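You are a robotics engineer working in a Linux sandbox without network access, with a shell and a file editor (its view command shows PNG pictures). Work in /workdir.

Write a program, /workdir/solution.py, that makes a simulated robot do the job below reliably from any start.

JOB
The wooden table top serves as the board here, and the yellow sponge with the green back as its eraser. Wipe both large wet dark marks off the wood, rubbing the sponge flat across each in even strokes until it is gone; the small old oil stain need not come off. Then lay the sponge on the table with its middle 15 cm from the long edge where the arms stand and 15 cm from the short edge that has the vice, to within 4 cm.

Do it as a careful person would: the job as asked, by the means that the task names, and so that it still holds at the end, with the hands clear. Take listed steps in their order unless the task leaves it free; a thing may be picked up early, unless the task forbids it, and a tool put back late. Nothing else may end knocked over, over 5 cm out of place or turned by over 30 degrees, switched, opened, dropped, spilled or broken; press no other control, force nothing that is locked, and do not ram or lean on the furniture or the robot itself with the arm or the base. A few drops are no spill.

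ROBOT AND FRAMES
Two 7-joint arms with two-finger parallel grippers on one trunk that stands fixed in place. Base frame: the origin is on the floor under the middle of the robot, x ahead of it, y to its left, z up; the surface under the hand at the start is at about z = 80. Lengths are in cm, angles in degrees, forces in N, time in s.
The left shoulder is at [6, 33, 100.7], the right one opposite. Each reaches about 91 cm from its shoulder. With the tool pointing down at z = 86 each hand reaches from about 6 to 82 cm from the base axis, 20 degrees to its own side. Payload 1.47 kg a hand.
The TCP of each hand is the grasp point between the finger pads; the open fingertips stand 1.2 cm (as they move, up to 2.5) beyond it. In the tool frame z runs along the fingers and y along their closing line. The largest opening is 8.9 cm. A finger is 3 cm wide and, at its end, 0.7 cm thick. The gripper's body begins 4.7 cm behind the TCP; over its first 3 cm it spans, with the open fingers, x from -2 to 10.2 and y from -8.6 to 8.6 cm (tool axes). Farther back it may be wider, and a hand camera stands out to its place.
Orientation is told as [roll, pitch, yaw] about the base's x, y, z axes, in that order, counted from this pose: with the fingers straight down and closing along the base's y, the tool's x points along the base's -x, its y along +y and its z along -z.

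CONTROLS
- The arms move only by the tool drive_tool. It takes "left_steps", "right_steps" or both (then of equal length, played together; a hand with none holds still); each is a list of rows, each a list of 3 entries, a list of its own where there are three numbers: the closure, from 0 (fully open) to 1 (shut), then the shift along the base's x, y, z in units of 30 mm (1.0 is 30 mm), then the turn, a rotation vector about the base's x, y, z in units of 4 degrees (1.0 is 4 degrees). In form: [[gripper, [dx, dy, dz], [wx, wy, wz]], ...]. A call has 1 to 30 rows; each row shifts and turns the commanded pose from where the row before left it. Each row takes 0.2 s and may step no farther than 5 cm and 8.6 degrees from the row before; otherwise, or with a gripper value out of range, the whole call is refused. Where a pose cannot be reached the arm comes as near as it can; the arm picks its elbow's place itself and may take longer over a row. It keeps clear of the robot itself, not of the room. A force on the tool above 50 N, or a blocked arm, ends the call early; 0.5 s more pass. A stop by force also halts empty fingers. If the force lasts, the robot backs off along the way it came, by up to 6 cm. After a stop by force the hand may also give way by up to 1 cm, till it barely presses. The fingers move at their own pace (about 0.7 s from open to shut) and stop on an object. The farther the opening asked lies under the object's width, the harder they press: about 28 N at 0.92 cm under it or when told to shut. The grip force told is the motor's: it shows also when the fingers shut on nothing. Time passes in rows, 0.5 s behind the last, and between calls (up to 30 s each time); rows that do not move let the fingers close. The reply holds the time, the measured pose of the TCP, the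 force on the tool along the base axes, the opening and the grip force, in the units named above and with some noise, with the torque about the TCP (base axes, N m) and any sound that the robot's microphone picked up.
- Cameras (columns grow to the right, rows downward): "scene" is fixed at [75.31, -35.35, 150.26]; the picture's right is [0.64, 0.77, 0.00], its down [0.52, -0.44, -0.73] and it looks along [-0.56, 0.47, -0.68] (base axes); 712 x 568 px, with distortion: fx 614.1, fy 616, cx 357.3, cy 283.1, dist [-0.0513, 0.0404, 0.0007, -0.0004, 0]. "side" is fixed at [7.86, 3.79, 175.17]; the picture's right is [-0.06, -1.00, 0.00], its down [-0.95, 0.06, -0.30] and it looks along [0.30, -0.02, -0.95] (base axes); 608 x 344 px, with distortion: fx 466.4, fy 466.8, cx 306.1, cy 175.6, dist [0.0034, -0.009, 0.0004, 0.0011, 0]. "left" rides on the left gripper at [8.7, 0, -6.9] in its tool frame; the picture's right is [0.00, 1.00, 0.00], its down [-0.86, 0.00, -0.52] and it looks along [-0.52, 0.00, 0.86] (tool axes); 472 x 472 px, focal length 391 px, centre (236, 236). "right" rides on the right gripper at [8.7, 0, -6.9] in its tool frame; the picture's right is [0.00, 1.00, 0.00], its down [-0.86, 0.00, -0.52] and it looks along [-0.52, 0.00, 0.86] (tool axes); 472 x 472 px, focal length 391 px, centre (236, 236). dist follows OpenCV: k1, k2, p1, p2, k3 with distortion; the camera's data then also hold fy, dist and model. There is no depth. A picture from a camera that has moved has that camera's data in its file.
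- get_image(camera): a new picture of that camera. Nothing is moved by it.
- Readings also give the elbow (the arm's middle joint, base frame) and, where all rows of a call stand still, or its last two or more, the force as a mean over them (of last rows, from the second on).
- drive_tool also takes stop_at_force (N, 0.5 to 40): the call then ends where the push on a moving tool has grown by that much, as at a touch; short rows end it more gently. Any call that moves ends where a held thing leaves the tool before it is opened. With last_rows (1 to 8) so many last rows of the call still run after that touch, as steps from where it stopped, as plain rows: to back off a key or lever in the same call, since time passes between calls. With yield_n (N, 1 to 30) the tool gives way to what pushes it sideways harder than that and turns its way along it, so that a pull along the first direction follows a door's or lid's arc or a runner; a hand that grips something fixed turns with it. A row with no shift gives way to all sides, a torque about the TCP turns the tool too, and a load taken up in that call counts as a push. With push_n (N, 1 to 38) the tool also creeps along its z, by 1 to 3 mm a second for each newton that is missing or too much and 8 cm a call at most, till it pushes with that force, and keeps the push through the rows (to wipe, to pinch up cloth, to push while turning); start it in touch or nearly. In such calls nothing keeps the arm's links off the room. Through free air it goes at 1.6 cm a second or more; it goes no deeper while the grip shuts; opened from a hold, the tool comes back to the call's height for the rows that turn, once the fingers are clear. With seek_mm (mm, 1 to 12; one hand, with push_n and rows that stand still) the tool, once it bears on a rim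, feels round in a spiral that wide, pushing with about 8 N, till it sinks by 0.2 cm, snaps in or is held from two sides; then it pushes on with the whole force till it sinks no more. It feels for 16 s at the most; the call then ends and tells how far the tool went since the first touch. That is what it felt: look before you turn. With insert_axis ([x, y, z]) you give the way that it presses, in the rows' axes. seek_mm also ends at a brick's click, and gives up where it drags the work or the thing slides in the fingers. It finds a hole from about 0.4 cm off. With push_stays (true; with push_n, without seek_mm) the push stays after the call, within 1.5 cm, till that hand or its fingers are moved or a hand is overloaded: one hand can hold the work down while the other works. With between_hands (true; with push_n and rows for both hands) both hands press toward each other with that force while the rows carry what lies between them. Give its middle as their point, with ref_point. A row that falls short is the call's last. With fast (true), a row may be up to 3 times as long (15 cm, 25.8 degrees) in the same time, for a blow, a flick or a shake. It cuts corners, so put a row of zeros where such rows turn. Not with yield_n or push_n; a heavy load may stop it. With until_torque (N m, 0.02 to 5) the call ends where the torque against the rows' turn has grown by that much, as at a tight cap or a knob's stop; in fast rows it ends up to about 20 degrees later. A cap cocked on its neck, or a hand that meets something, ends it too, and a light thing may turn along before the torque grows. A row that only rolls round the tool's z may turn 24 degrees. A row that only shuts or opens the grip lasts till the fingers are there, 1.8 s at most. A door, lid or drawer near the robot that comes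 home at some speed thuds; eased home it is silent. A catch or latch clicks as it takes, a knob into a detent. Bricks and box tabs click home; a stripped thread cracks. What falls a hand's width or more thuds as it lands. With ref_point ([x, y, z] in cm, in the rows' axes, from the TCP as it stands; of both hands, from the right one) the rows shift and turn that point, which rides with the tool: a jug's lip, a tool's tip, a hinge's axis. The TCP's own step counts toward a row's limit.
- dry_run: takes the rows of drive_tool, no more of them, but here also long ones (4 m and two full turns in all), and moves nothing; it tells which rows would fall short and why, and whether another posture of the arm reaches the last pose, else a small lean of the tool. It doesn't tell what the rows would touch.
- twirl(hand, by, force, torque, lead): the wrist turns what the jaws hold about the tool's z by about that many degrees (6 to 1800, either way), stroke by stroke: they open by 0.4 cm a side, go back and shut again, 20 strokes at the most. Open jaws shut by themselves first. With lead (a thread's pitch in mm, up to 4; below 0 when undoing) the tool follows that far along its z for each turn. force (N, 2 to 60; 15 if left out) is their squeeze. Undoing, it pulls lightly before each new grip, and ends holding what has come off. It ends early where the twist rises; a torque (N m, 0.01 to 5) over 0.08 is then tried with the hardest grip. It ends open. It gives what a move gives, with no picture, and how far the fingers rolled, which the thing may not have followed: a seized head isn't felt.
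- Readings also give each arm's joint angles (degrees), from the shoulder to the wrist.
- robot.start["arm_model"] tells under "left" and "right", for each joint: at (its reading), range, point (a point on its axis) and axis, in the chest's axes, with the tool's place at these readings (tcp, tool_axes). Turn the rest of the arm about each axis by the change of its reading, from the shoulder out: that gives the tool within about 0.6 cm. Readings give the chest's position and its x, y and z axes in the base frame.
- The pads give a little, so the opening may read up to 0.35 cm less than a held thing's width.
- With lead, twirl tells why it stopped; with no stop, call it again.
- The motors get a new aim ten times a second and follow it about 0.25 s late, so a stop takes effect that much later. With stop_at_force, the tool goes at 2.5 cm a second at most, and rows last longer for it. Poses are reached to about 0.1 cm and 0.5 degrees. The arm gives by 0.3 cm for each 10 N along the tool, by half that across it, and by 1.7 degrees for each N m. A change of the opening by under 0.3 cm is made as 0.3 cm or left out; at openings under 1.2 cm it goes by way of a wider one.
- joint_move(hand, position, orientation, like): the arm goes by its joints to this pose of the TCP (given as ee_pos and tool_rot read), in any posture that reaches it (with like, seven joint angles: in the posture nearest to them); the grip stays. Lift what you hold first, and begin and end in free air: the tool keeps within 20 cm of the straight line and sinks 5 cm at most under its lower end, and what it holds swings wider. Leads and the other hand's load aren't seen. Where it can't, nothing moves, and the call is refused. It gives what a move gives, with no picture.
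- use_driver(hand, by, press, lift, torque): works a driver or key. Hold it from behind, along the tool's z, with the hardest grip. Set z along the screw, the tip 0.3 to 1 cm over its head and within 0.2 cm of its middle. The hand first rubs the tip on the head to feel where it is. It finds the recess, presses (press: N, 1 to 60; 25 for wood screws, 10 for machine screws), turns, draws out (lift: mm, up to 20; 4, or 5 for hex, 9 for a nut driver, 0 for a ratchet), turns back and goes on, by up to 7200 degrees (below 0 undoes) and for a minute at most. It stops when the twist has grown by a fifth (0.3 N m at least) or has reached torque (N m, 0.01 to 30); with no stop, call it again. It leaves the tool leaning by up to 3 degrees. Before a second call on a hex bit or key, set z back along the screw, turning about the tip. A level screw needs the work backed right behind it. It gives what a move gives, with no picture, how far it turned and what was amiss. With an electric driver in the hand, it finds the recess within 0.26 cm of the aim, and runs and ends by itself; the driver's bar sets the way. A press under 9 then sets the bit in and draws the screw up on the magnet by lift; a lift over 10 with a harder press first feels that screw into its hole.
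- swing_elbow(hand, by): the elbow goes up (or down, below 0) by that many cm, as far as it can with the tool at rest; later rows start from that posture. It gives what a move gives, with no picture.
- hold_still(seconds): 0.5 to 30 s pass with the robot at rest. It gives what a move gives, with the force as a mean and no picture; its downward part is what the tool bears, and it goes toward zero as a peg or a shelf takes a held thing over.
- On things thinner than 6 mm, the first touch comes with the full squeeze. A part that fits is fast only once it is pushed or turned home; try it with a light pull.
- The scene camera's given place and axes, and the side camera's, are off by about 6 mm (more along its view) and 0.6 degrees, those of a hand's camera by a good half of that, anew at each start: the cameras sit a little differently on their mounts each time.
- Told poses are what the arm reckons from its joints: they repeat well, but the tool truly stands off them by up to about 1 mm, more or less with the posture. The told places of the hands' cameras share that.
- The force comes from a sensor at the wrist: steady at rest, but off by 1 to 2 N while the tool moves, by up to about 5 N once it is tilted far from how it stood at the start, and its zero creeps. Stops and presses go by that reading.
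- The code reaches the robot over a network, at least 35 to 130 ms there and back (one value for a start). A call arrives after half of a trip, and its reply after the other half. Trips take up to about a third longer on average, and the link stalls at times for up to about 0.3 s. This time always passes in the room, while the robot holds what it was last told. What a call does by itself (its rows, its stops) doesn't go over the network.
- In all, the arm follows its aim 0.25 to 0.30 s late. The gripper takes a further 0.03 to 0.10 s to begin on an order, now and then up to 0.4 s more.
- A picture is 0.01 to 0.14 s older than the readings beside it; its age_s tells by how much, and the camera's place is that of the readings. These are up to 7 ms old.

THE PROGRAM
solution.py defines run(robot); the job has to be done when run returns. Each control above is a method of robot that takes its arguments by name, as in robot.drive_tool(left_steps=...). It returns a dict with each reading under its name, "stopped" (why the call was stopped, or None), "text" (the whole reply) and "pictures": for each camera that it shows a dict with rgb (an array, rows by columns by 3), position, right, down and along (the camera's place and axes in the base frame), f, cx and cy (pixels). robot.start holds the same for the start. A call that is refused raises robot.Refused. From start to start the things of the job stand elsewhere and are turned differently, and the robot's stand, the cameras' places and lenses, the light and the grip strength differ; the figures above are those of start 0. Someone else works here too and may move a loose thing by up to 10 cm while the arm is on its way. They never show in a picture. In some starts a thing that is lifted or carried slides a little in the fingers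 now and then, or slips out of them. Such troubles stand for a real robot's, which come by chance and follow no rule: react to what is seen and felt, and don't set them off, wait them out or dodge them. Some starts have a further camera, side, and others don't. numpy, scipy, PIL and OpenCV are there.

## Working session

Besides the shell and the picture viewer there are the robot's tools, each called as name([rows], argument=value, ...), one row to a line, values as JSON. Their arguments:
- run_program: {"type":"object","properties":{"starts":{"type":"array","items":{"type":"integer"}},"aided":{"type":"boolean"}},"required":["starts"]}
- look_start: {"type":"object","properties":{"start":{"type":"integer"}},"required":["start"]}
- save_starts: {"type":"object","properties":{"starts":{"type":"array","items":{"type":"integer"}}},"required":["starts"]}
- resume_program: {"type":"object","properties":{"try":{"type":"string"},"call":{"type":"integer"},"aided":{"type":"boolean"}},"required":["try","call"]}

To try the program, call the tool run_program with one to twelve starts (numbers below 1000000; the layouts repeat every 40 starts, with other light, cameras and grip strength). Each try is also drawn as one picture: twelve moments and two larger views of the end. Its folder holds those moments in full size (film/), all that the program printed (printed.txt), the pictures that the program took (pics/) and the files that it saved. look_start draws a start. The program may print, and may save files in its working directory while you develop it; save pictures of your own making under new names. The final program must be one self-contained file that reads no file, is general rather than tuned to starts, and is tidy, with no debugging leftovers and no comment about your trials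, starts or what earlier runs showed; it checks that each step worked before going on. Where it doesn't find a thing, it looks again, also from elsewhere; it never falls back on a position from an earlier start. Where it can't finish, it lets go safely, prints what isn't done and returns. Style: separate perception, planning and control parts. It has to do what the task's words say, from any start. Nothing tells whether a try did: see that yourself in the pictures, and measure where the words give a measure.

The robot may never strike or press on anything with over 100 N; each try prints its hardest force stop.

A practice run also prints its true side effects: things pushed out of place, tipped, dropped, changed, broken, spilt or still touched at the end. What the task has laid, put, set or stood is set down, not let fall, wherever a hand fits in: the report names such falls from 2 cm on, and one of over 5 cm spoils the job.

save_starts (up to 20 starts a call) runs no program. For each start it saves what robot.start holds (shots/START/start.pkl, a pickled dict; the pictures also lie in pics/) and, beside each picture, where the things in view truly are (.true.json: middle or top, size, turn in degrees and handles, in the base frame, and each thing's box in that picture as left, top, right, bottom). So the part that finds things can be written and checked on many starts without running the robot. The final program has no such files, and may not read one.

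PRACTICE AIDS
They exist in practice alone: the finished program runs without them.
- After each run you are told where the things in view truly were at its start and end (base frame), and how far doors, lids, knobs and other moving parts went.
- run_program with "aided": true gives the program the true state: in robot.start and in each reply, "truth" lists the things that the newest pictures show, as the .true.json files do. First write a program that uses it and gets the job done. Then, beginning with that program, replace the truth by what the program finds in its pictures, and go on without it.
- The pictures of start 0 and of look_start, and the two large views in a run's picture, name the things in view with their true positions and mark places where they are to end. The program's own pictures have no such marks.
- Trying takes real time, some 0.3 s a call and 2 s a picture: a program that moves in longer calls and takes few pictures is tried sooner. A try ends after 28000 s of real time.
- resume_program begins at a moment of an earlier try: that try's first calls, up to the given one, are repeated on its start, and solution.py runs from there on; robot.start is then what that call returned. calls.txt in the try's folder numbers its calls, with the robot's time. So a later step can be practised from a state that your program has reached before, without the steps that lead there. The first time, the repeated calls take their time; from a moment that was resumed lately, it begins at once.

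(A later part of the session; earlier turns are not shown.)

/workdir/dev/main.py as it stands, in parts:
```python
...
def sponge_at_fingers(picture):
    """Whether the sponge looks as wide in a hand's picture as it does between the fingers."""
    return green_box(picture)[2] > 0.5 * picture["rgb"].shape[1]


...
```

run_program(starts=[9,8,5,4,2,6,10,19], aided=true)

```text
start 9: the program ran to its end; ended at 162 s after 102 calls; force stops 0; side effects: none; picture: runs/010_start9/film.png
truly, at the start (base frame, cm): sponge middle [74.4, 20.0, 81.6]; wooden table top top [72.5, -35.0, 80.0], turned -90.0 degrees; vice jaw middle [67.0, 42.0, 87.0], slid to -0.0 (shut 0.0, open 8.0); twenty-two millimetre spanner middle [58.8, -23.9, 80.4], turned -88.0 degrees; blue padlock shackle middle [68.2, 2.9, 80.9], slid to 0.01 (shut 0.0, open 0.9); blue padlock middle [71.2, 4.2, 80.9], turned -65.0 degrees; vice screw bar middle [67.0, 49.5, 84.6], turned to -0.0 degrees (shut 0.0, open 200.0); blue padlock key middle [73.1, 5.0, 80.9], turned -65.0 degrees; small padlock shackle middle [74.6, -33.2, 84.4], slid to 0.01 (shut 0.0, open 0.8); small padlock middle [74.6, -33.2, 81.6], turned 145.0 degrees
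truly, at the end (base frame, cm): sponge middle [43.6, 28.5, 81.6]; wooden table top top [72.5, -35.0, 80.0], turned -90.0 degrees; twenty-four millimetre spanner middle [59.6, -51.5, 80.5], turned 91.0 degrees
truly, parts that move: vice jaw slides from 0 (shut) to 80 (open) mm: -0 at the start, -0 to -0 on the way, -0 at the end; blue padlock shackle slides from 0 (shut) to 9 (open) mm: 0.1 at the start, 0.1 to 0.1 on the way, 0.1 at the end; vice screw bar turns from 0 (shut) to 200 (open) degrees: -0 at the start, -0 to -0 on the way, -0 at the end; small padlock shackle slides from 0 (shut) to 8 (open) mm: 0.1 at the start, 0.1 to 0.1 on the way, 0.1 at the end; hasp turns from 0 (shut) to 175 (open) degrees: 0 at the start, 0 to 0 on the way, 0 at the end; green padlock shackle slides from 0 (shut) to 8 (open) mm: 0.1 at the start, 0.1 to 0.1 on the way, 0.1 at the end; wooden box lid turns from 0 (shut) to 105 (open) degrees: -0 at the start, -0 to -0 on the way, -0 at the end; blue padlock cylinder turns from 0 (shut) to 75 (open) degrees: -0 at the start, -0 to -0 on the way, -0 at the end
Done: both marks are wiped off and the sponge lies on its place.

start 8: the program ran to its end; ended at 166 s after 87 calls; force stops 0; side effects: none; picture: runs/010_start8/film.png
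truly, at the start (base frame, cm): sponge middle [71.4, 9.9, 81.6]; wooden table top top [72.5, -45.0, 80.0], turned -90.0 degrees; vice jaw middle [67.0, 32.0, 87.0], slid to -0.0 (shut 0.0, open 8.0); vice screw bar middle [67.0, 39.5, 84.6], turned to -0.0 degrees (shut 0.0, open 200.0); twenty-two millimetre spanner middle [58.8, -33.9, 80.4], turned -88.0 degrees
truly, at the end (base frame, cm): sponge middle [44.4, 18.0, 81.6]; wooden table top top [72.5, -45.0, 80.0], turned -90.0 degrees; twenty-four millimetre spanner middle [59.6, -61.5, 80.5], turned 91.0 degrees
truly, parts that move: vice jaw slides from 0 (shut) to 80 (open) mm: -0 at the start, -0 to -0 on the way, -0 at the end; vice screw bar turns from 0 (shut) to 200 (open) degrees: -0 at the start, -0 to -0 on the way, -0 at the end; blue padlock shackle slides from 0 (shut) to 9 (open) mm: 0.1 at the start, 0.1 to 0.1 on the way, 0.1 at the end; small padlock shackle slides from 0 (shut) to 8 (open) mm: 0.1 at the start, 0.1 to 0.1 on the way, 0.1 at the end; wooden box lid turns from 0 (shut) to 105 (open) degrees: -0 at the start, -0 to -0 on the way, -0 at the end; green padlock shackle slides from 0 (shut) to 8 (open) mm: 0.1 at the start, 0.1 to 0.1 on the way, 0.1 at the end; blue padlock cylinder turns from 0 (shut) to 75 (open) degrees: -0 at the start, -0 to -0 on the way, -0 at the end
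Done: both marks are wiped off and the sponge lies on its place.

start 5: the program ran to its end; ended at 127 s after 86 calls; force stops 0; side effects: sponge is still touched; sponge was laid on the spill, not wiped over it; picture: runs/010_start5/film.png
truly, at the start (base frame, cm): sponge middle [70.5, 17.6, 81.6]; wooden table top top [72.5, -40.0, 80.0], turned -90.0 degrees; vice jaw middle [67.0, 37.0, 87.0], slid to -0.0 (shut 0.0, open 8.0); twenty-two millimetre spanner middle [58.8, -28.9, 80.4], turned -88.0 degrees; vice screw bar middle [67.0, 44.5, 84.6], turned to -0.0 degrees (shut 0.0, open 200.0); blue padlock shackle middle [68.2, -2.1, 80.9], slid to 0.01 (shut 0.0, open 0.9); blue padlock middle [71.2, -0.8, 80.9], turned -65.0 degrees
truly, at the end (base frame, cm): sponge middle [25.4, 58.4, 105.4]; wooden table top top [72.5, -40.0, 80.0], turned -90.0 degrees; twenty-four millimetre spanner middle [59.6, -56.5, 80.5], turned 91.0 degrees
truly, parts that move: vice jaw slides from 0 (shut) to 80 (open) mm: -0 at the start, -0 to -0 on the way, -0 at the end; vice screw bar turns from 0 (shut) to 200 (open) degrees: -0 at the start, -0 to -0 on the way, -0 at the end; blue padlock shackle slides from 0 (shut) to 9 (open) mm: 0.1 at the start, 0.1 to 0.1 on the way, 0.1 at the end; small padlock shackle slides from 0 (shut) to 8 (open) mm: 0.1 at the start, 0.1 to 0.1 on the way, 0.1 at the end; hasp turns from 0 (shut) to 175 (open) degrees: 0 at the start, 0 to 0 on the way, 0 at the end; green padlock shackle slides from 0 (shut) to 8 (open) mm: 0.1 at the start, 0.1 to 0.1 on the way, 0.1 at the end; wooden box lid turns from 0 (shut) to 105 (open) degrees: -0 at the start, -0 to -0 on the way, -0 at the end; big padlock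 shackle slides from 0 (shut) to 11 (open) mm: 0.1 at the start, 0.1 to 0.1 on the way, 0.1 at the end
Stopped: the sponge was not found lying with its green back up
Not done: 2 of the wet marks not seen to be gone; the sponge is not laid on its place

start 4: the program ran to its end; ended at 154 s after 89 calls; force stops 0; side effects: none; picture: runs/010_start4/film.png
truly, at the start (base frame, cm): sponge middle [65.8, 7.3, 81.6]; wooden table top top [67.5, -45.0, 80.0], turned -90.0 degrees; twenty-two millimetre spanner middle [53.8, -33.9, 80.4], turned -88.0 degrees; blue padlock shackle middle [63.2, -7.1, 80.9], slid to 0.01 (shut 0.0, open 0.9); blue padlock middle [66.2, -5.8, 80.9], turned -65.0 degrees; blue padlock key middle [68.1, -5.0, 80.9], turned -65.0 degrees; vice jaw middle [62.0, 32.0, 87.0], slid to -0.0 (shut 0.0, open 8.0); vice screw bar middle [62.0, 39.5, 84.6], turned to -0.0 degrees (shut 0.0, open 200.0); seventeen millimetre spanner middle [77.1, -34.3, 80.3], turned -109.0 degrees
truly, at the end (base frame, cm): sponge middle [38.4, 17.6, 81.6]; wooden table top top [67.5, -45.0, 80.0], turned -90.0 degrees; twenty-four millimetre spanner middle [54.6, -61.5, 80.5], turned 91.0 degrees
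truly, parts that move: blue padlock shackle slides from 0 (shut) to 9 (open) mm: 0.1 at the start, 0.1 to 0.1 on the way, 0.1 at the end; vice jaw slides from 0 (shut) to 80 (open) mm: -0 at the start, -0 to -0 on the way, -0 at the end; vice screw bar turns from 0 (shut) to 200 (open) degrees: -0 at the start, -0 to -0 on the way, -0 at the end; hasp turns from 0 (shut) to 175 (open) degrees: 0 at the start, 0 to 0 on the way, 0 at the end; green padlock shackle slides from 0 (shut) to 8 (open) mm: 0.1 at the start, 0.1 to 0.1 on the way, 0.1 at the end; wooden box lid turns from 0 (shut) to 105 (open) degrees: -0 at the start, -0 to -0 on the way, -0 at the end; blue padlock cylinder turns from 0 (shut) to 75 (open) degrees: -0 at the start, -0 to -0 on the way, -0 at the end
Done: both marks are wiped off and the sponge lies on its place.

start 2: the program ran to its end; ended at 63 s after 41 calls; force stops 0; side effects: none; picture: runs/010_start2/film.png
truly, at the start (base frame, cm): sponge middle [54.1, 16.6, 81.6]; wooden table top top [62.5, -35.0, 80.0], turned -90.0 degrees; twenty-two millimetre spanner middle [48.8, -23.9, 80.4], turned -88.0 degrees; blue padlock shackle middle [58.2, 2.9, 80.9], slid to 0.01 (shut 0.0, open 0.9); blue padlock middle [61.2, 4.2, 80.9], turned -65.0 degrees; blue padlock key middle [63.1, 5.0, 80.9], turned -65.0 degrees; vice jaw middle [57.0, 42.0, 87.0], slid to -0.0 (shut 0.0, open 8.0); small padlock shackle middle [64.6, -33.2, 84.4], slid to 0.01 (shut 0.0, open 0.8); small padlock middle [64.6, -33.2, 81.6], turned 145.0 degrees; seventeen millimetre spanner middle [72.1, -24.3, 80.3], turned -109.0 degrees; big padlock key middle [76.0, -3.1, 80.1], turned 20.0 degrees; vice screw bar middle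 [57.0, 49.5, 84.6], turned to -0.0 degrees (shut 0.0, open 200.0); small padlock key middle [78.9, -8.2, 80.1], turned -20.0 degrees
truly, at the end (base frame, cm): sponge middle [33.8, 27.4, 81.6]; wooden table top top [62.5, -35.0, 80.0], turned -90.0 degrees; twenty-four millimetre spanner middle [49.6, -51.5, 80.5], turned 91.0 degrees; large lock nut middle [52.0, -70.5, 81.3], turned -90.0 degrees; vice screw bar middle [57.0, 49.5, 84.6], turned to -0.0 degrees (shut 0.0, open 200.0); vice jaw middle [57.0, 42.0, 87.0], slid to -0.0 (shut 0.0, open 8.0); small lock nut middle [52.0, -79.0, 81.2], turned -90.0 degrees
truly, parts that move: blue padlock shackle slides from 0 (shut) to 9 (open) mm: 0.1 at the start, 0.1 to 0.1 on the way, 0.1 at the end; vice jaw slides from 0 (shut) to 80 (open) mm: -0 at the start, -0 to -0 on the way, -0 at the end; small padlock shackle slides from 0 (shut) to 8 (open) mm: 0.1 at the start, 0.1 to 0.1 on the way, 0.1 at the end; vice screw bar turns from 0 (shut) to 200 (open) degrees: -0 at the start, -0 to -0 on the way, -0 at the end; hasp turns from 0 (shut) to 175 (open) degrees: 0 at the start, 0 to 0 on the way, 0 at the end; green padlock shackle slides from 0 (shut) to 8 (open) mm: 0.1 at the start, 0.1 to 0.1 on the way, 0.1 at the end; wooden box lid turns from 0 (shut) to 105 (open) degrees: -0 at the start, -0 to -0 on the way, -0 at the end
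Done: both marks are wiped off and the sponge lies on its place.

start 6: the program ran to its end; ended at 111 s after 58 calls; force stops 0; side effects: none; picture: runs/010_start6/film.png
truly, at the start (base frame, cm): sponge middle [60.9, 8.6, 81.6]; wooden table top top [62.5, -45.0, 80.0], turned -90.0 degrees; vice jaw middle [57.0, 32.0, 87.0], slid to -0.0 (shut 0.0, open 8.0); vice screw bar middle [57.0, 39.5, 84.6], turned to -0.0 degrees (shut 0.0, open 200.0); twenty-two millimetre spanner middle [48.8, -33.9, 80.4], turned -88.0 degrees; blue padlock shackle middle [58.2, -7.1, 80.9], slid to 0.01 (shut 0.0, open 0.9); blue padlock middle [61.2, -5.8, 80.9], turned -65.0 degrees; blue padlock key middle [63.1, -5.0, 80.9], turned -65.0 degrees; small padlock shackle middle [64.6, -43.2, 84.4], slid to 0.01 (shut 0.0, open 0.8); small padlock middle [64.6, -43.2, 81.6], turned 145.0 degrees; seventeen millimetre spanner middle [72.1, -34.3, 80.3], turned -109.0 degrees; big padlock key middle [76.0, -13.1, 80.1], turned 20.0 degrees
truly, at the end (base frame, cm): sponge middle [33.9, 18.2, 81.6]; wooden table top top [62.5, -45.0, 80.0], turned -90.0 degrees; twenty-four millimetre spanner middle [49.6, -61.5, 80.5], turned 91.0 degrees; twenty-two millimetre spanner middle [48.8, -33.9, 80.4], turned -88.0 degrees; vice screw bar middle [57.0, 39.5, 84.6], turned to -0.0 degrees (shut 0.0, open 200.0)
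truly, parts that move: vice jaw slides from 0 (shut) to 80 (open) mm: -0 at the start, -0 to -0 on the way, -0 at the end; vice screw bar turns from 0 (shut) to 200 (open) degrees: -0 at the start, -0 to -0 on the way, -0 at the end; blue padlock shackle slides from 0 (shut) to 9 (open) mm: 0.1 at the start, 0.1 to 0.1 on the way, 0.1 at the end; small padlock shackle slides from 0 (shut) to 8 (open) mm: 0.1 at the start, 0.1 to 0.1 on the way, 0.1 at the end; hasp turns from 0 (shut) to 175 (open) degrees: 0 at the start, 0 to 0 on the way, 0 at the end; green padlock shackle slides from 0 (shut) to 8 (open) mm: 0.1 at the start, 0.1 to 0.1 on the way, 0.1 at the end; wooden box lid turns from 0 (shut) to 105 (open) degrees: -0 at the start, -0 to -0 on the way, -0 at the end; blue padlock cylinder turns from 0 (shut) to 75 (open) degrees: -0 at the start, -0 to -0 on the way, -0 at the end
Done: both marks are wiped off and the sponge lies on its place.

start 10: the program ran to its end; ended at 137 s after 77 calls; force stops 0; side effects: none; picture: runs/010_start10/film.png
truly, at the start (base frame, cm): sponge middle [65.8, 8.5, 81.6]; twenty-two millimetre spanner middle [53.8, -28.9, 80.4], turned -88.0 degrees; blue padlock shackle middle [63.2, -2.1, 80.9], slid to 0.01 (shut 0.0, open 0.9); blue padlock middle [66.2, -0.8, 80.9], turned -65.0 degrees; vice jaw middle [62.0, 37.0, 87.0], slid to -0.0 (shut 0.0, open 8.0); blue padlock key middle [68.1, 0.0, 80.9], turned -65.0 degrees; vice screw bar middle [62.0, 44.5, 84.6], turned to -0.0 degrees (shut 0.0, open 200.0); small padlock shackle middle [69.6, -38.2, 84.4], slid to 0.01 (shut 0.0, open 0.8); small padlock middle [69.6, -38.2, 81.6], turned 145.0 degrees; seventeen millimetre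 spanner middle [77.1, -29.3, 80.3], turned -109.0 degrees; big padlock key middle [81.0, -8.1, 80.1], turned 20.0 degrees
truly, at the end (base frame, cm): sponge middle [39.7, 22.9, 81.6]; twenty-four millimetre spanner middle [54.6, -56.5, 80.5], turned 91.0 degrees; large lock nut middle [57.0, -75.5, 81.3], turned -90.0 degrees; vice screw bar middle [62.0, 44.5, 84.6], turned to -0.0 degrees (shut 0.0, open 200.0)
truly, parts that move: blue padlock shackle slides from 0 (shut) to 9 (open) mm: 0.1 at the start, 0.1 to 0.1 on the way, 0.1 at the end; vice jaw slides from 0 (shut) to 80 (open) mm: -0 at the start, -0 to -0 on the way, -0 at the end; vice screw bar turns from 0 (shut) to 200 (open) degrees: -0 at the start, -0 to -0 on the way, -0 at the end; small padlock shackle slides from 0 (shut) to 8 (open) mm: 0.1 at the start, 0.1 to 0.1 on the way, 0.1 at the end; hasp turns from 0 (shut) to 175 (open) degrees: 0 at the start, 0 to 0 on the way, 0 at the end; green padlock shackle slides from 0 (shut) to 8 (open) mm: 0.1 at the start, 0.1 to 0.1 on the way, 0.1 at the end; wooden box lid turns from 0 (shut) to 105 (open) degrees: -0 at the start, -0 to -0 on the way, -0 at the end; blue padlock cylinder turns from 0 (shut) to 75 (open) degrees: -0 at the start, -0 to -0 on the way, -0 at the end
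Done: both marks are wiped off and the sponge lies on its place.

start 19: the program ran to its end; ended at 147 s after 83 calls; force stops 0; side effects: none; picture: runs/010_start19/film.png
truly, at the start (base frame, cm): sponge middle [58.5, 10.6, 81.6]; wooden table top top [62.5, -40.0, 80.0], turned -90.0 degrees; twenty-two millimetre spanner middle [48.8, -28.9, 80.4], turned -88.0 degrees; vice jaw middle [57.0, 37.0, 87.0], slid to -0.0 (shut 0.0, open 8.0); blue padlock shackle middle [58.2, -2.1, 80.9], slid to 0.01 (shut 0.0, open 0.9); blue padlock middle [61.2, -0.8, 80.9], turned -65.0 degrees; vice screw bar middle [57.0, 44.5, 84.6], turned to -0.0 degrees (shut 0.0, open 200.0); blue padlock key middle [63.1, 0.0, 80.9], turned -65.0 degrees; small padlock shackle middle [64.6, -38.2, 84.4], slid to 0.01 (shut 0.0, open 0.8); small padlock middle [64.6, -38.2, 81.6], turned 145.0 degrees; seventeen millimetre spanner middle [72.1, -29.3, 80.3], turned -109.0 degrees; big padlock key middle [76.0, -8.1, 80.1], turned 20.0 degrees; small padlock key middle [78.9, -13.2, 80.1], turned -20.0 degrees
truly, at the end (base frame, cm): sponge middle [34.6, 23.1, 81.6]; wooden table top top [62.5, -40.0, 80.0], turned -90.0 degrees; twenty-four millimetre spanner middle [49.6, -56.5, 80.5], turned 91.0 degrees; large lock nut middle [52.0, -75.5, 81.3], turned -90.0 degrees; vice jaw middle [57.0, 37.0, 87.0], slid to 0.0 (shut 0.0, open 8.0)
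truly, parts that move: vice jaw slides from 0 (shut) to 80 (open) mm: -0 at the start, -0 to -0 on the way, 0 at the end; blue padlock shackle slides from 0 (shut) to 9 (open) mm: 0.1 at the start, 0.1 to 0.1 on the way, 0.1 at the end; vice screw bar turns from 0 (shut) to 200 (open) degrees: -0 at the start, -0 to -0 on the way, -0 at the end; small padlock shackle slides from 0 (shut) to 8 (open) mm: 0.1 at the start, 0.1 to 0.1 on the way, 0.1 at the end; hasp turns from 0 (shut) to 175 (open) degrees: 0 at the start, 0 to 0 on the way, 0 at the end; green padlock shackle slides from 0 (shut) to 8 (open) mm: 0.1 at the start, 0.1 to 0.1 on the way, 0.1 at the end; wooden box lid turns from 0 (shut) to 105 (open) degrees: -0 at the start, -0 to -0 on the way, -0 at the end; blue padlock cylinder turns from 0 (shut) to 75 (open) degrees: -0 at the start, -0 to -0 on the way, -0 at the end
Done: both marks are wiped off and the sponge lies on its place.
```

```bash
cd /workdir; for s in 5 9; do echo == $s; awk '/SCENARIO placed/{p=1} p' runs/010_start$s/log.txt | head -48 | cut -c1-150; done; echo == 2; tail -22 runs/010_start2/log.txt | cut -c1-130; grep -h green_box runs/010_start*/log.txt | awk '{print $NF}' | tr -d ']' | sort -n | tr '\n' ' '
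```

```text
== 5
  59.3 SCENARIO placed [83. 15.] 77
  59.3 = plan_next (M(45,5) left)
  59.3 > pick_up left
  64.0     l 16  P(70.5,17.9,98.0 y157 l0) F [0.4, 0.3, -0.2] w 7.96 0.0 j7 1.1 
  64.0 = find_sponge None
  64.0 > search_sponge
  66.6     l 5  P(58.9,20.3,109.5 y166 l31) F [0.6, 0.1, 0.1] w 7.96 0.2 j7 -11.1 
  66.6 = find_sponge None
  67.9     l 2  P(52.1,24.0,111.0 y169 l16) F [0.3, 0.5, -0.7] w 7.96 0.0 j7 -11.3 
  67.9 = find_sponge None
  71.1     l 11  P(26.0,57.9,108.0 y-128 l0) F [0.3, 0.2, -0.3] w 7.96 0.0 j7 -3.4 
  71.1 = find_sponge None
  71.1 = find_sponge None
  72.8     l 3  P(20.6,65.7,113.1 y-114 l0) F [0.4, -0.1, -0.6] w 7.96 0.0 j7 0.1 
  72.8 = find_sponge None
  74.8     l 6  P(16.8,42.6,113.2 y-138 l0) F [0.6, 0.5, -0.5] w 7.96 0.0 j7 -10.7 
  74.8 = find_sponge None
  76.7     l 5  P(26.0,58.1,108.0 y-129 l0) F [0.1, 0.2, -0.3] w 7.96 0.1 j7 -4.4 
  79.5     r 11  P(47.8,-21.5,112.1 y-165 l6) F [0.4, -0.6, -0.1] w 8.87 0.1 j7 1.8 
  79.5 = find_sponge None
  81.3     r 4  P(58.1,-15.9,109.5 y-162 l33) F [1.3, -1.1, -0.4] w 8.87 0.0 j7 1.9 
  81.3 = find_sponge None
  85.2     r 14  P(25.9,-58.1,108.1 y129 l0) F [0.4, 0.1, 0.3] w 8.87 0.1 j7 18.4 
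  88.2     l 12  P(59.1,23.7,109.8 y170 l30) F [0.4, 0.4, -0.3] w 7.96 0.0 j7 -10.7 
  88.2 = find_sponge None
  89.5     l 2  P(52.3,27.1,111.1 y173 l15) F [0.4, 0.1, 0.3] w 7.96 0.1 j7 -11.8 
  89.5 = find_sponge None
  91.5     l 6  P(45.0,6.1,110.8 y145 l15) F [0.7, 0.6, -0.1] w 7.96 0.0 j7 -16.5 
  91.5 = find_sponge None
  93.0     l 3  P(40.3,12.7,113.2 y150 l1) F [0.3, 0.6, 0.0] w 7.96 0.0 j7 -15.0 
  93.0 = find_sponge None
  94.7     l 4  P(45.8,27.1,113.0 y172 l1) F [0.2, -0.4, -0.3] w 7.96 0.0 j7 -9.7 
  94.7 = find_sponge None
  96.7     l 5  P(27.5,34.6,113.1 y-176 l0) F [0.4, 0.1, -0.3] w 7.96 0.0 j7 -20.1 
  96.7 = find_sponge None
  99.0     l 7  P(26.0,58.1,108.0 y-128 l0) F [0.2, -0.2, 0.2] w 7.96 0.1 j7 -3.0 
 100.8     r 5  P(43.1,-50.2,113.0 y155 l0) F [0.2, 0.0, 0.0] w 8.87 0.0 j7 6.0 
 100.8 = find_sponge None
 102.4     r 4  P(55.4,-41.0,110.4 y171 l21) F [0.4, -0.8, -0.5] w 8.87 0.2 j7 3.8 
 102.4 = find_sponge None
 105.0     r 9  P(50.9,-8.1,110.1 y-151 l25) F [0.8, -0.8, -0.1] w 8.87 0.0 j7 0.4 
 105.0 = find_sponge None
 106.6     r 4  P(38.4,-5.9,112.6 y-140 l5) F [0.4, 0.1, 0.1] w 8.87 0.0 j7 -0.5 
 106.6 = find_sponge None
 110.4     r 14  P(25.9,-58.0,107.9 y129 l0) F [-0.1, 0.1, 0.2] w 8.87 0.0 j7 22.1 
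 113.8     l 10  P(53.7,30.4,110.8 y177 l17) F [0.8, 0.2, -0.2] w 7.96 0.0 j7 -9.0 
 113.8 = find_sponge None
 116.1     l 3  P(47.1,33.5,113.0 y-179 l0) F [0.4, 0.2, -0.5] w 7.96 0.0 j7 -6.4 
== 9
  56.5 SCENARIO placed [83. 17.] 168
  56.5 = plan_next (M(46,11) left)
  56.5 > pick_up left
  60.2     l 15  P(71.9,20.9,98.0 y-154 l0) F [-0.1, -0.3, 0.2] w 7.96 0.0 j7 41.4 
  60.2 = find_sponge None
  60.2 > search_sponge
  62.5     l 7  P(61.0,22.9,109.3 y170 l35) F [-0.7, -0.4, 0.3] w 7.96 0.1 j7 -4.6 
  62.5 = find_sponge None
  64.5     l 2  P(64.8,21.2,109.1 y168 l45) F [-0.7, 0.1, 0.0] w 7.96 0.1 j7 -4.8 
  64.5 = find_sponge S(84.1,17.2 y167)
  64.5 = plan_next (M(44,-15) right)
  64.5 > drag_clear
  64.5 > search_sponge
  64.5 = find_sponge S(84.1,17.2 y168)
  64.5 = plan_drag [-11.3   4.1]
  67.7     l 5  P(80.8,17.8,98.0 y168 l20) F [-0.3, -0.5, 0.1] w 7.96 0.2 j7 6.5 
  69.1     l 4  P(82.6,17.5,91.0 y168 l20) F [-0.4, 0.0, 0.2] w 7.96 0.1 j7 6.7 
  72.8     l 16 s P(83.2,17.3,83.3 y168 l20) F [-0.5, 0.0, 0.3] w 7.96 0.0 j7 7.4 
  74.0     l 1  P(83.3,17.4,83.6 y168 l20) F [-1.6, 0.1, 3.3] w 4.12 8.7 j7 7.4 
  76.8     l 11  P(71.8,21.5,83.8 y168 l20) F [0.6, -0.7, 1.7] w 4.08 7.9 j7 12.7 
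  77.9     l 1  P(71.8,21.4,83.6 y168 l20) F [-0.3, 0.1, 0.2] w 8.88 0.1 j7 12.7 
  79.1     l 3  P(72.0,21.5,87.8 y168 l20) F [-0.1, 0.0, 0.2] w 8.88 0.0 j7 10.7 
  79.1 = green_box [140 163 180]
  81.1     l 3  P(71.9,21.5,98.0 y168 l20) F [-0.5, 0.3, 0.2] w 8.88 0.1 j7 6.9 
  81.1 = plan_next (M(46,11) left)
  81.1 > pick_up left
  82.5     l 3  P(72.1,21.4,98.0 y168 l0) F [0.2, -0.1, -0.1] w 8.0 0.0 j7 4.1 
  82.5 = find_sponge S(73.1,21.7 y167)
  84.2     l 1  P(73.1,21.6,95.1 y168 l0) F [-0.2, -0.1, 0.1] w 8.0 0.1 j7 3.8 
  86.2     l 3  P(73.1,21.6,90.9 y167 l0) F [-0.1, -0.1, 0.4] w 7.96 0.0 j7 4.1 
  86.2 = still_in_place True
  89.9     l 15 s P(73.1,21.7,83.4 y167 l0) F [-0.2, -0.1, 0.3] w 8.0 0.1 j7 6.0 
  91.0     l 1  P(73.2,21.5,83.8 y167 l0) F [-0.3, -0.1, 4.6] w 4.12 9.3 j7 6.3 
  91.0 = green_box [ 86 207 272]
  92.0     l 2  P(73.1,21.6,86.6 y167 l0) F [0.0, 0.0, 0.0] w 4.04 7.6 j7 5.7 
  92.0 = plan_next (M(46,11) left)
  93.2     l 3  P(71.0,17.0,86.9 y167 l0) F [0.0, 0.1, 0.0] w 4.04 7.8 j7 10.4 
  96.6     l 14  P(45.5,10.6,87.0 y-180 l0) F [0.0, -0.1, 0.0] w 4.04 7.0 j7 32.8 
  96.6 = green_box [ 98 193 250]
  96.6 = plan_next (M(44,-15) right)
  96.6 > rest_sponge
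  96.6 > let_go
  99.0     l 7 s P(45.7,10.5,84.1 y-180 l0) F [-0.3, 0.0, 2.4] w 4.08 8.2 j7 34.9 stopped in row 7 (left hand): the force on the tool changed by as mu
 100.2     l 1  P(45.6,10.6,84.1 y-180 l0) F [-0.1, -0.1, 0.1] w 8.84 0.1 j7 34.8 
 101.2     l 2  P(45.7,10.6,88.0 y-180 l0) F [-0.3, 0.0, 0.0] w 8.84 0.0 j7 32.0 
 101.2 = green_box [121 159 198]
 102.4     l 3  P(45.6,10.5,98.0 y-180 l0) F [0.1, -0.1, 0.1] w 8.84 0.0 j7 28.1 
 102.4 = plan_next (M(44,-15) right)
== 2
  43.5 = green_box [120 185 246]
  43.5 = plan_next (None left)
  43.5 > lay
  46.0     l 9  P(33.6,27.4,87.1 y-179 l0) F [0.1, -0.2, 0.1] w 4.16 6.6 j7 25.7 
  46.0 = green_box [122 184 244]
  46.0 > let_go
  48.4     l 7 s P(33.7,27.4,84.0 y-179 l0) F [-0.7, 0.1, 2.4] w 4.21 8.2 j7 25.2 stopped in row 7 (left hand): the force on the t
  48.4 SCENARIO hook release
  49.4     l 1  P(33.6,27.4,84.0 y-179 l0) F [0.0, -0.1, 0.0] w 6.51 0.0 j7 25.2 
  50.6     l 3  P(33.7,27.4,88.0 y-179 l0) F [0.2, -0.1, 0.2] w 6.51 0.2 j7 25.4 
  50.6 = green_box [123 183 250]
  52.9     l 8 s P(33.6,27.5,84.0 y-179 l0) F [0.1, -0.3, 0.2] w 6.51 0.2 j7 24.7 
  54.0     l 1  P(33.8,27.4,84.3 y-179 l0) F [-1.1, -0.1, 5.3] w 4.16 7.5 j7 24.7 
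  56.1     l 1  P(33.8,27.4,84.4 y-179 l0) F [-0.1, -0.1, -0.2] w 8.88 0.2 j7 24.7 
  57.1     l 2  P(33.6,27.4,87.7 y-180 l0) F [-0.1, -0.1, -0.1] w 8.88 0.0 j7 24.8 
  57.1 = green_box [142 140 203]
  58.4     l 3  P(33.5,27.5,98.0 y-180 l0) F [-0.1, -0.2, -0.2] w 8.88 0.1 j7 24.9 
  58.4 > search_sponge
  60.0     l 5  P(39.5,26.3,113.1 y169 l0) F [0.1, -0.2, 0.1] w 8.88 0.1 j7 10.4 
  60.0 = find_sponge S(33.8,27.1 y-178)
  60.0 > withdraw
  62.6     l 9  P(26.0,57.9,107.9 y-129 l0) F [0.7, -0.5, -0.1] w 8.88 0.1 j7 30.5 
174 180 185 186 192 193 194 196 197 197 198 199 200 203 204 208 227 233 234 240 241 242 243 243 243 244 244 244 245 246 248 249 250 250 250 250 251 253 253 259 260 260 265 266 266 266 267 268 268 268 270 271 272 273 274 275 284 291 
```

```bash
cd /workdir; grep -h -B2 -E "green_box.* (20[0-9]|22[0-9]|23[0-9])\]" runs/010_start*/log.txt | cut -c1-110; for s in 8 4; do echo == $s; awk '/plan_drag/{p=1} p' runs/010_start$s/log.txt | head -20 | cut -c1-120; done;  grep -B6 "SCENARIO placed" runs/010_start5/log.txt | cut -c1-200
```

```text
  81.9 = plan_next (M(41,5) left)
  85.3     l 13  P(40.5,5.3,86.9 y179 l0) F [-0.2, 0.2, 0.6] w 4.16 7.3 j7 37.4 
  85.3 = green_box [120 189 227]
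--
  56.1     l 1  P(33.8,27.4,84.4 y-179 l0) F [-0.1, -0.1, -0.2] w 8.88 0.2 j7 24.7 
  57.1     l 2  P(33.6,27.4,87.7 y-180 l0) F [-0.1, -0.1, -0.1] w 8.88 0.0 j7 24.8 
  57.1 = green_box [142 140 203]
--
 100.3     l 3  P(71.0,7.1,87.0 y-155 l0) F [0.4, 0.3, -0.1] w 4.08 6.8 j7 38.8 
 104.1     l 16  P(39.9,0.2,87.0 y179 l0) F [0.3, 0.3, 0.4] w 4.08 7.0 j7 39.5 
 104.1 = green_box [127 184 234]
--
  94.2     r 1  P(34.1,18.4,84.0 y180 l0) F [-0.2, -0.2, -0.1] w 8.83 0.1 j7 56.6 
  95.4     r 3  P(34.1,18.5,88.1 y180 l0) F [0.1, -0.1, -0.4] w 8.83 0.1 j7 57.4 
  95.4 = green_box [148 146 208]
--
  87.6     l 1  P(68.5,7.4,83.6 y-112 l16) F [0.3, -0.3, 0.0] w 8.84 0.0 j7 80.7 
  88.9     l 3  P(68.5,7.3,87.7 y-112 l16) F [0.5, 0.0, -0.3] w 8.84 0.0 j7 81.8 
  88.9 = green_box [106 140 200]
--
 150.0     r 1  P(44.3,18.1,83.8 y179 l0) F [-0.3, 0.1, 0.1] w 8.84 0.0 j7 59.6 
 151.2     r 3  P(44.3,18.2,88.0 y179 l0) F [-0.2, 0.2, -0.2] w 8.84 0.1 j7 59.1 
 151.2 = green_box [135 148 204]
--
 120.4 = plan_next (M(44,-15) right)
 123.7     r 13  P(43.7,-15.0,87.1 y-180 l0) F [-0.3, 0.1, -0.4] w 4.08 6.3 j7 24.4 
 123.7 = green_box [127 190 233]
== 8
  71.1 = plan_drag [-8.5  3.1]
  75.9     l 12  P(75.0,5.0,98.0 y-112 l16) F [0.4, 0.0, -0.1] w 7.96 0.0 j7 85.2 
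  77.4     l 4  P(76.7,4.4,91.0 y-112 l16) F [0.1, -0.7, 0.3] w 7.96 0.0 j7 84.9 
  82.0     l 16 s P(77.0,4.3,83.2 y-112 l16) F [0.6, -0.3, 0.2] w 7.96 0.0 j7 84.0 
  84.0     l 1  P(77.1,4.2,83.5 y-112 l16) F [0.2, -0.7, 3.0] w 4.16 8.5 j7 84.6 
  86.2     l 8  P(68.5,7.3,83.7 y-112 l16) F [1.4, -0.7, 2.1] w 4.12 7.6 j7 80.7 
  87.6     l 1  P(68.5,7.4,83.6 y-112 l16) F [0.3, -0.3, 0.0] w 8.84 0.0 j7 80.7 
  88.9     l 3  P(68.5,7.3,87.7 y-112 l16) F [0.5, 0.0, -0.3] w 8.84 0.0 j7 81.8 
  88.9 = green_box [106 140 200]
  90.5     l 3  P(68.6,7.3,98.1 y-112 l16) F [0.2, -0.5, 0.1] w 8.84 0.1 j7 83.5 
  90.5 = plan_next (M(45,0) left)
  90.5 > pick_up left
  95.8     l 23  P(68.1,7.5,98.1 y68 l0) F [0.1, -0.1, 0.1] w 8.03 0.0 j7 -86.6 
  95.8 = find_sponge S(68.6,6.8 y67)
  97.7     l 1  P(68.6,6.8,95.0 y67 l0) F [0.4, -0.2, -0.1] w 8.03 0.0 j7 -86.4 
  99.7     l 3  P(68.6,6.8,90.8 y67 l0) F [0.2, -0.1, 0.1] w 8.03 0.2 j7 -86.0 
  99.7 = still_in_place True
 104.4     l 15 s P(68.5,6.9,83.5 y67 l0) F [0.3, -0.2, -0.3] w 8.03 0.0 j7 -85.4 
 105.6     l 1  P(68.7,6.8,84.0 y67 l0) F [-0.4, 0.3, 4.1] w 4.12 7.9 j7 -85.4 
 105.6 = green_box [116 203 260]
== 4
  70.5 = plan_drag [-9.9  3.6]
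  74.2     l 7  P(77.5,8.4,98.1 y-155 l18) F [-0.1, 0.1, 0.1] w 8.0 0.0 j7 35.3 
  76.4     l 4  P(79.1,8.1,90.8 y-155 l18) F [0.1, 0.3, 0.1] w 8.0 0.1 j7 35.5 
  80.2     l 16 s P(79.6,7.8,83.3 y-155 l18) F [0.3, 0.1, 0.1] w 8.0 0.1 j7 34.9 
  81.4     l 1  P(79.7,7.7,83.7 y-155 l18) F [-0.8, 0.1, 3.4] w 4.12 8.6 j7 34.9 
  83.8     l 9  P(69.8,11.4,83.8 y-155 l18) F [1.6, -0.2, 2.9] w 4.08 7.8 j7 27.0 
  85.0     l 1  P(69.7,11.3,83.6 y-155 l18) F [0.0, 0.5, 0.3] w 8.84 0.0 j7 27.1 
  86.2     l 3  P(69.8,11.4,87.9 y-155 l18) F [0.2, 0.2, -0.1] w 8.84 0.0 j7 29.0 
  86.2 = green_box [128 149 174]
  87.5     l 3  P(69.8,11.4,98.0 y-155 l18) F [0.2, 0.0, 0.3] w 8.84 0.1 j7 33.0 
  87.5 = plan_next (M(40,0) left)
  87.5 > pick_up left
  88.9     l 3  P(69.6,11.5,98.0 y-155 l0) F [0.3, -0.1, -0.3] w 8.04 0.1 j7 36.0 
  88.9 = find_sponge S(70.8,11.2 y-155)
  90.7     l 1  P(70.5,11.2,95.2 y-155 l0) F [0.2, 0.1, 0.2] w 8.04 0.0 j7 36.4 
  92.7     l 3  P(70.9,11.3,90.8 y-155 l0) F [0.2, 0.2, 0.1] w 8.04 0.1 j7 35.5 
  92.7 = still_in_place True
  96.4     l 15 s P(70.9,11.1,83.4 y-155 l0) F [-0.1, 0.2, 0.3] w 8.04 0.1 j7 33.6 
  97.7     l 1  P(70.9,11.1,83.9 y-155 l0) F [-0.1, 0.2, 4.8] w 4.04 8.3 j7 33.5 
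  97.7 = green_box [118 196 250]
  47.3     l 5  P(72.0,10.3,87.0 y77 l24) F [0.5, 0.2, -0.1] w 4.11 7.1 j7 -63.1 
  49.7     l 9  P(83.1,14.9,87.4 y77 l24) F [0.2, 0.0, -0.1] w 4.11 7.1 j7 -78.3 
  51.7     l 7 s P(83.1,15.0,84.5 y77 l24) F [0.8, 0.0, 1.7] w 4.11 7.3 j7 -77.6 
  52.9     l 1  P(83.0,15.0,84.4 y77 l24) F [0.6, 0.0, 0.0] w 8.43 0.0 j7 -77.7 
  54.5     l 4  P(82.0,15.2,98.0 y77 l24) F [0.6, 0.1, -0.3] w 8.43 0.1 j7 -81.0 
  59.3     l 20  P(26.1,58.1,108.1 y-129 l0) F [0.7, 0.0, -0.5] w 8.43 0.1 j7 -2.4 
  59.3 SCENARIO placed [83. 15.] 77
```

```bash
cd /workdir; sed -i 's/return green_box(picture)\[2\] > 0.5 \* picture/return green_box(picture)[2] > 0.48 * picture/' dev/main.py; cp dev/main.py dev/main_v4.py; cat dev/main.py dev/wrap.py > solution.py
```

```text
(no output)
```

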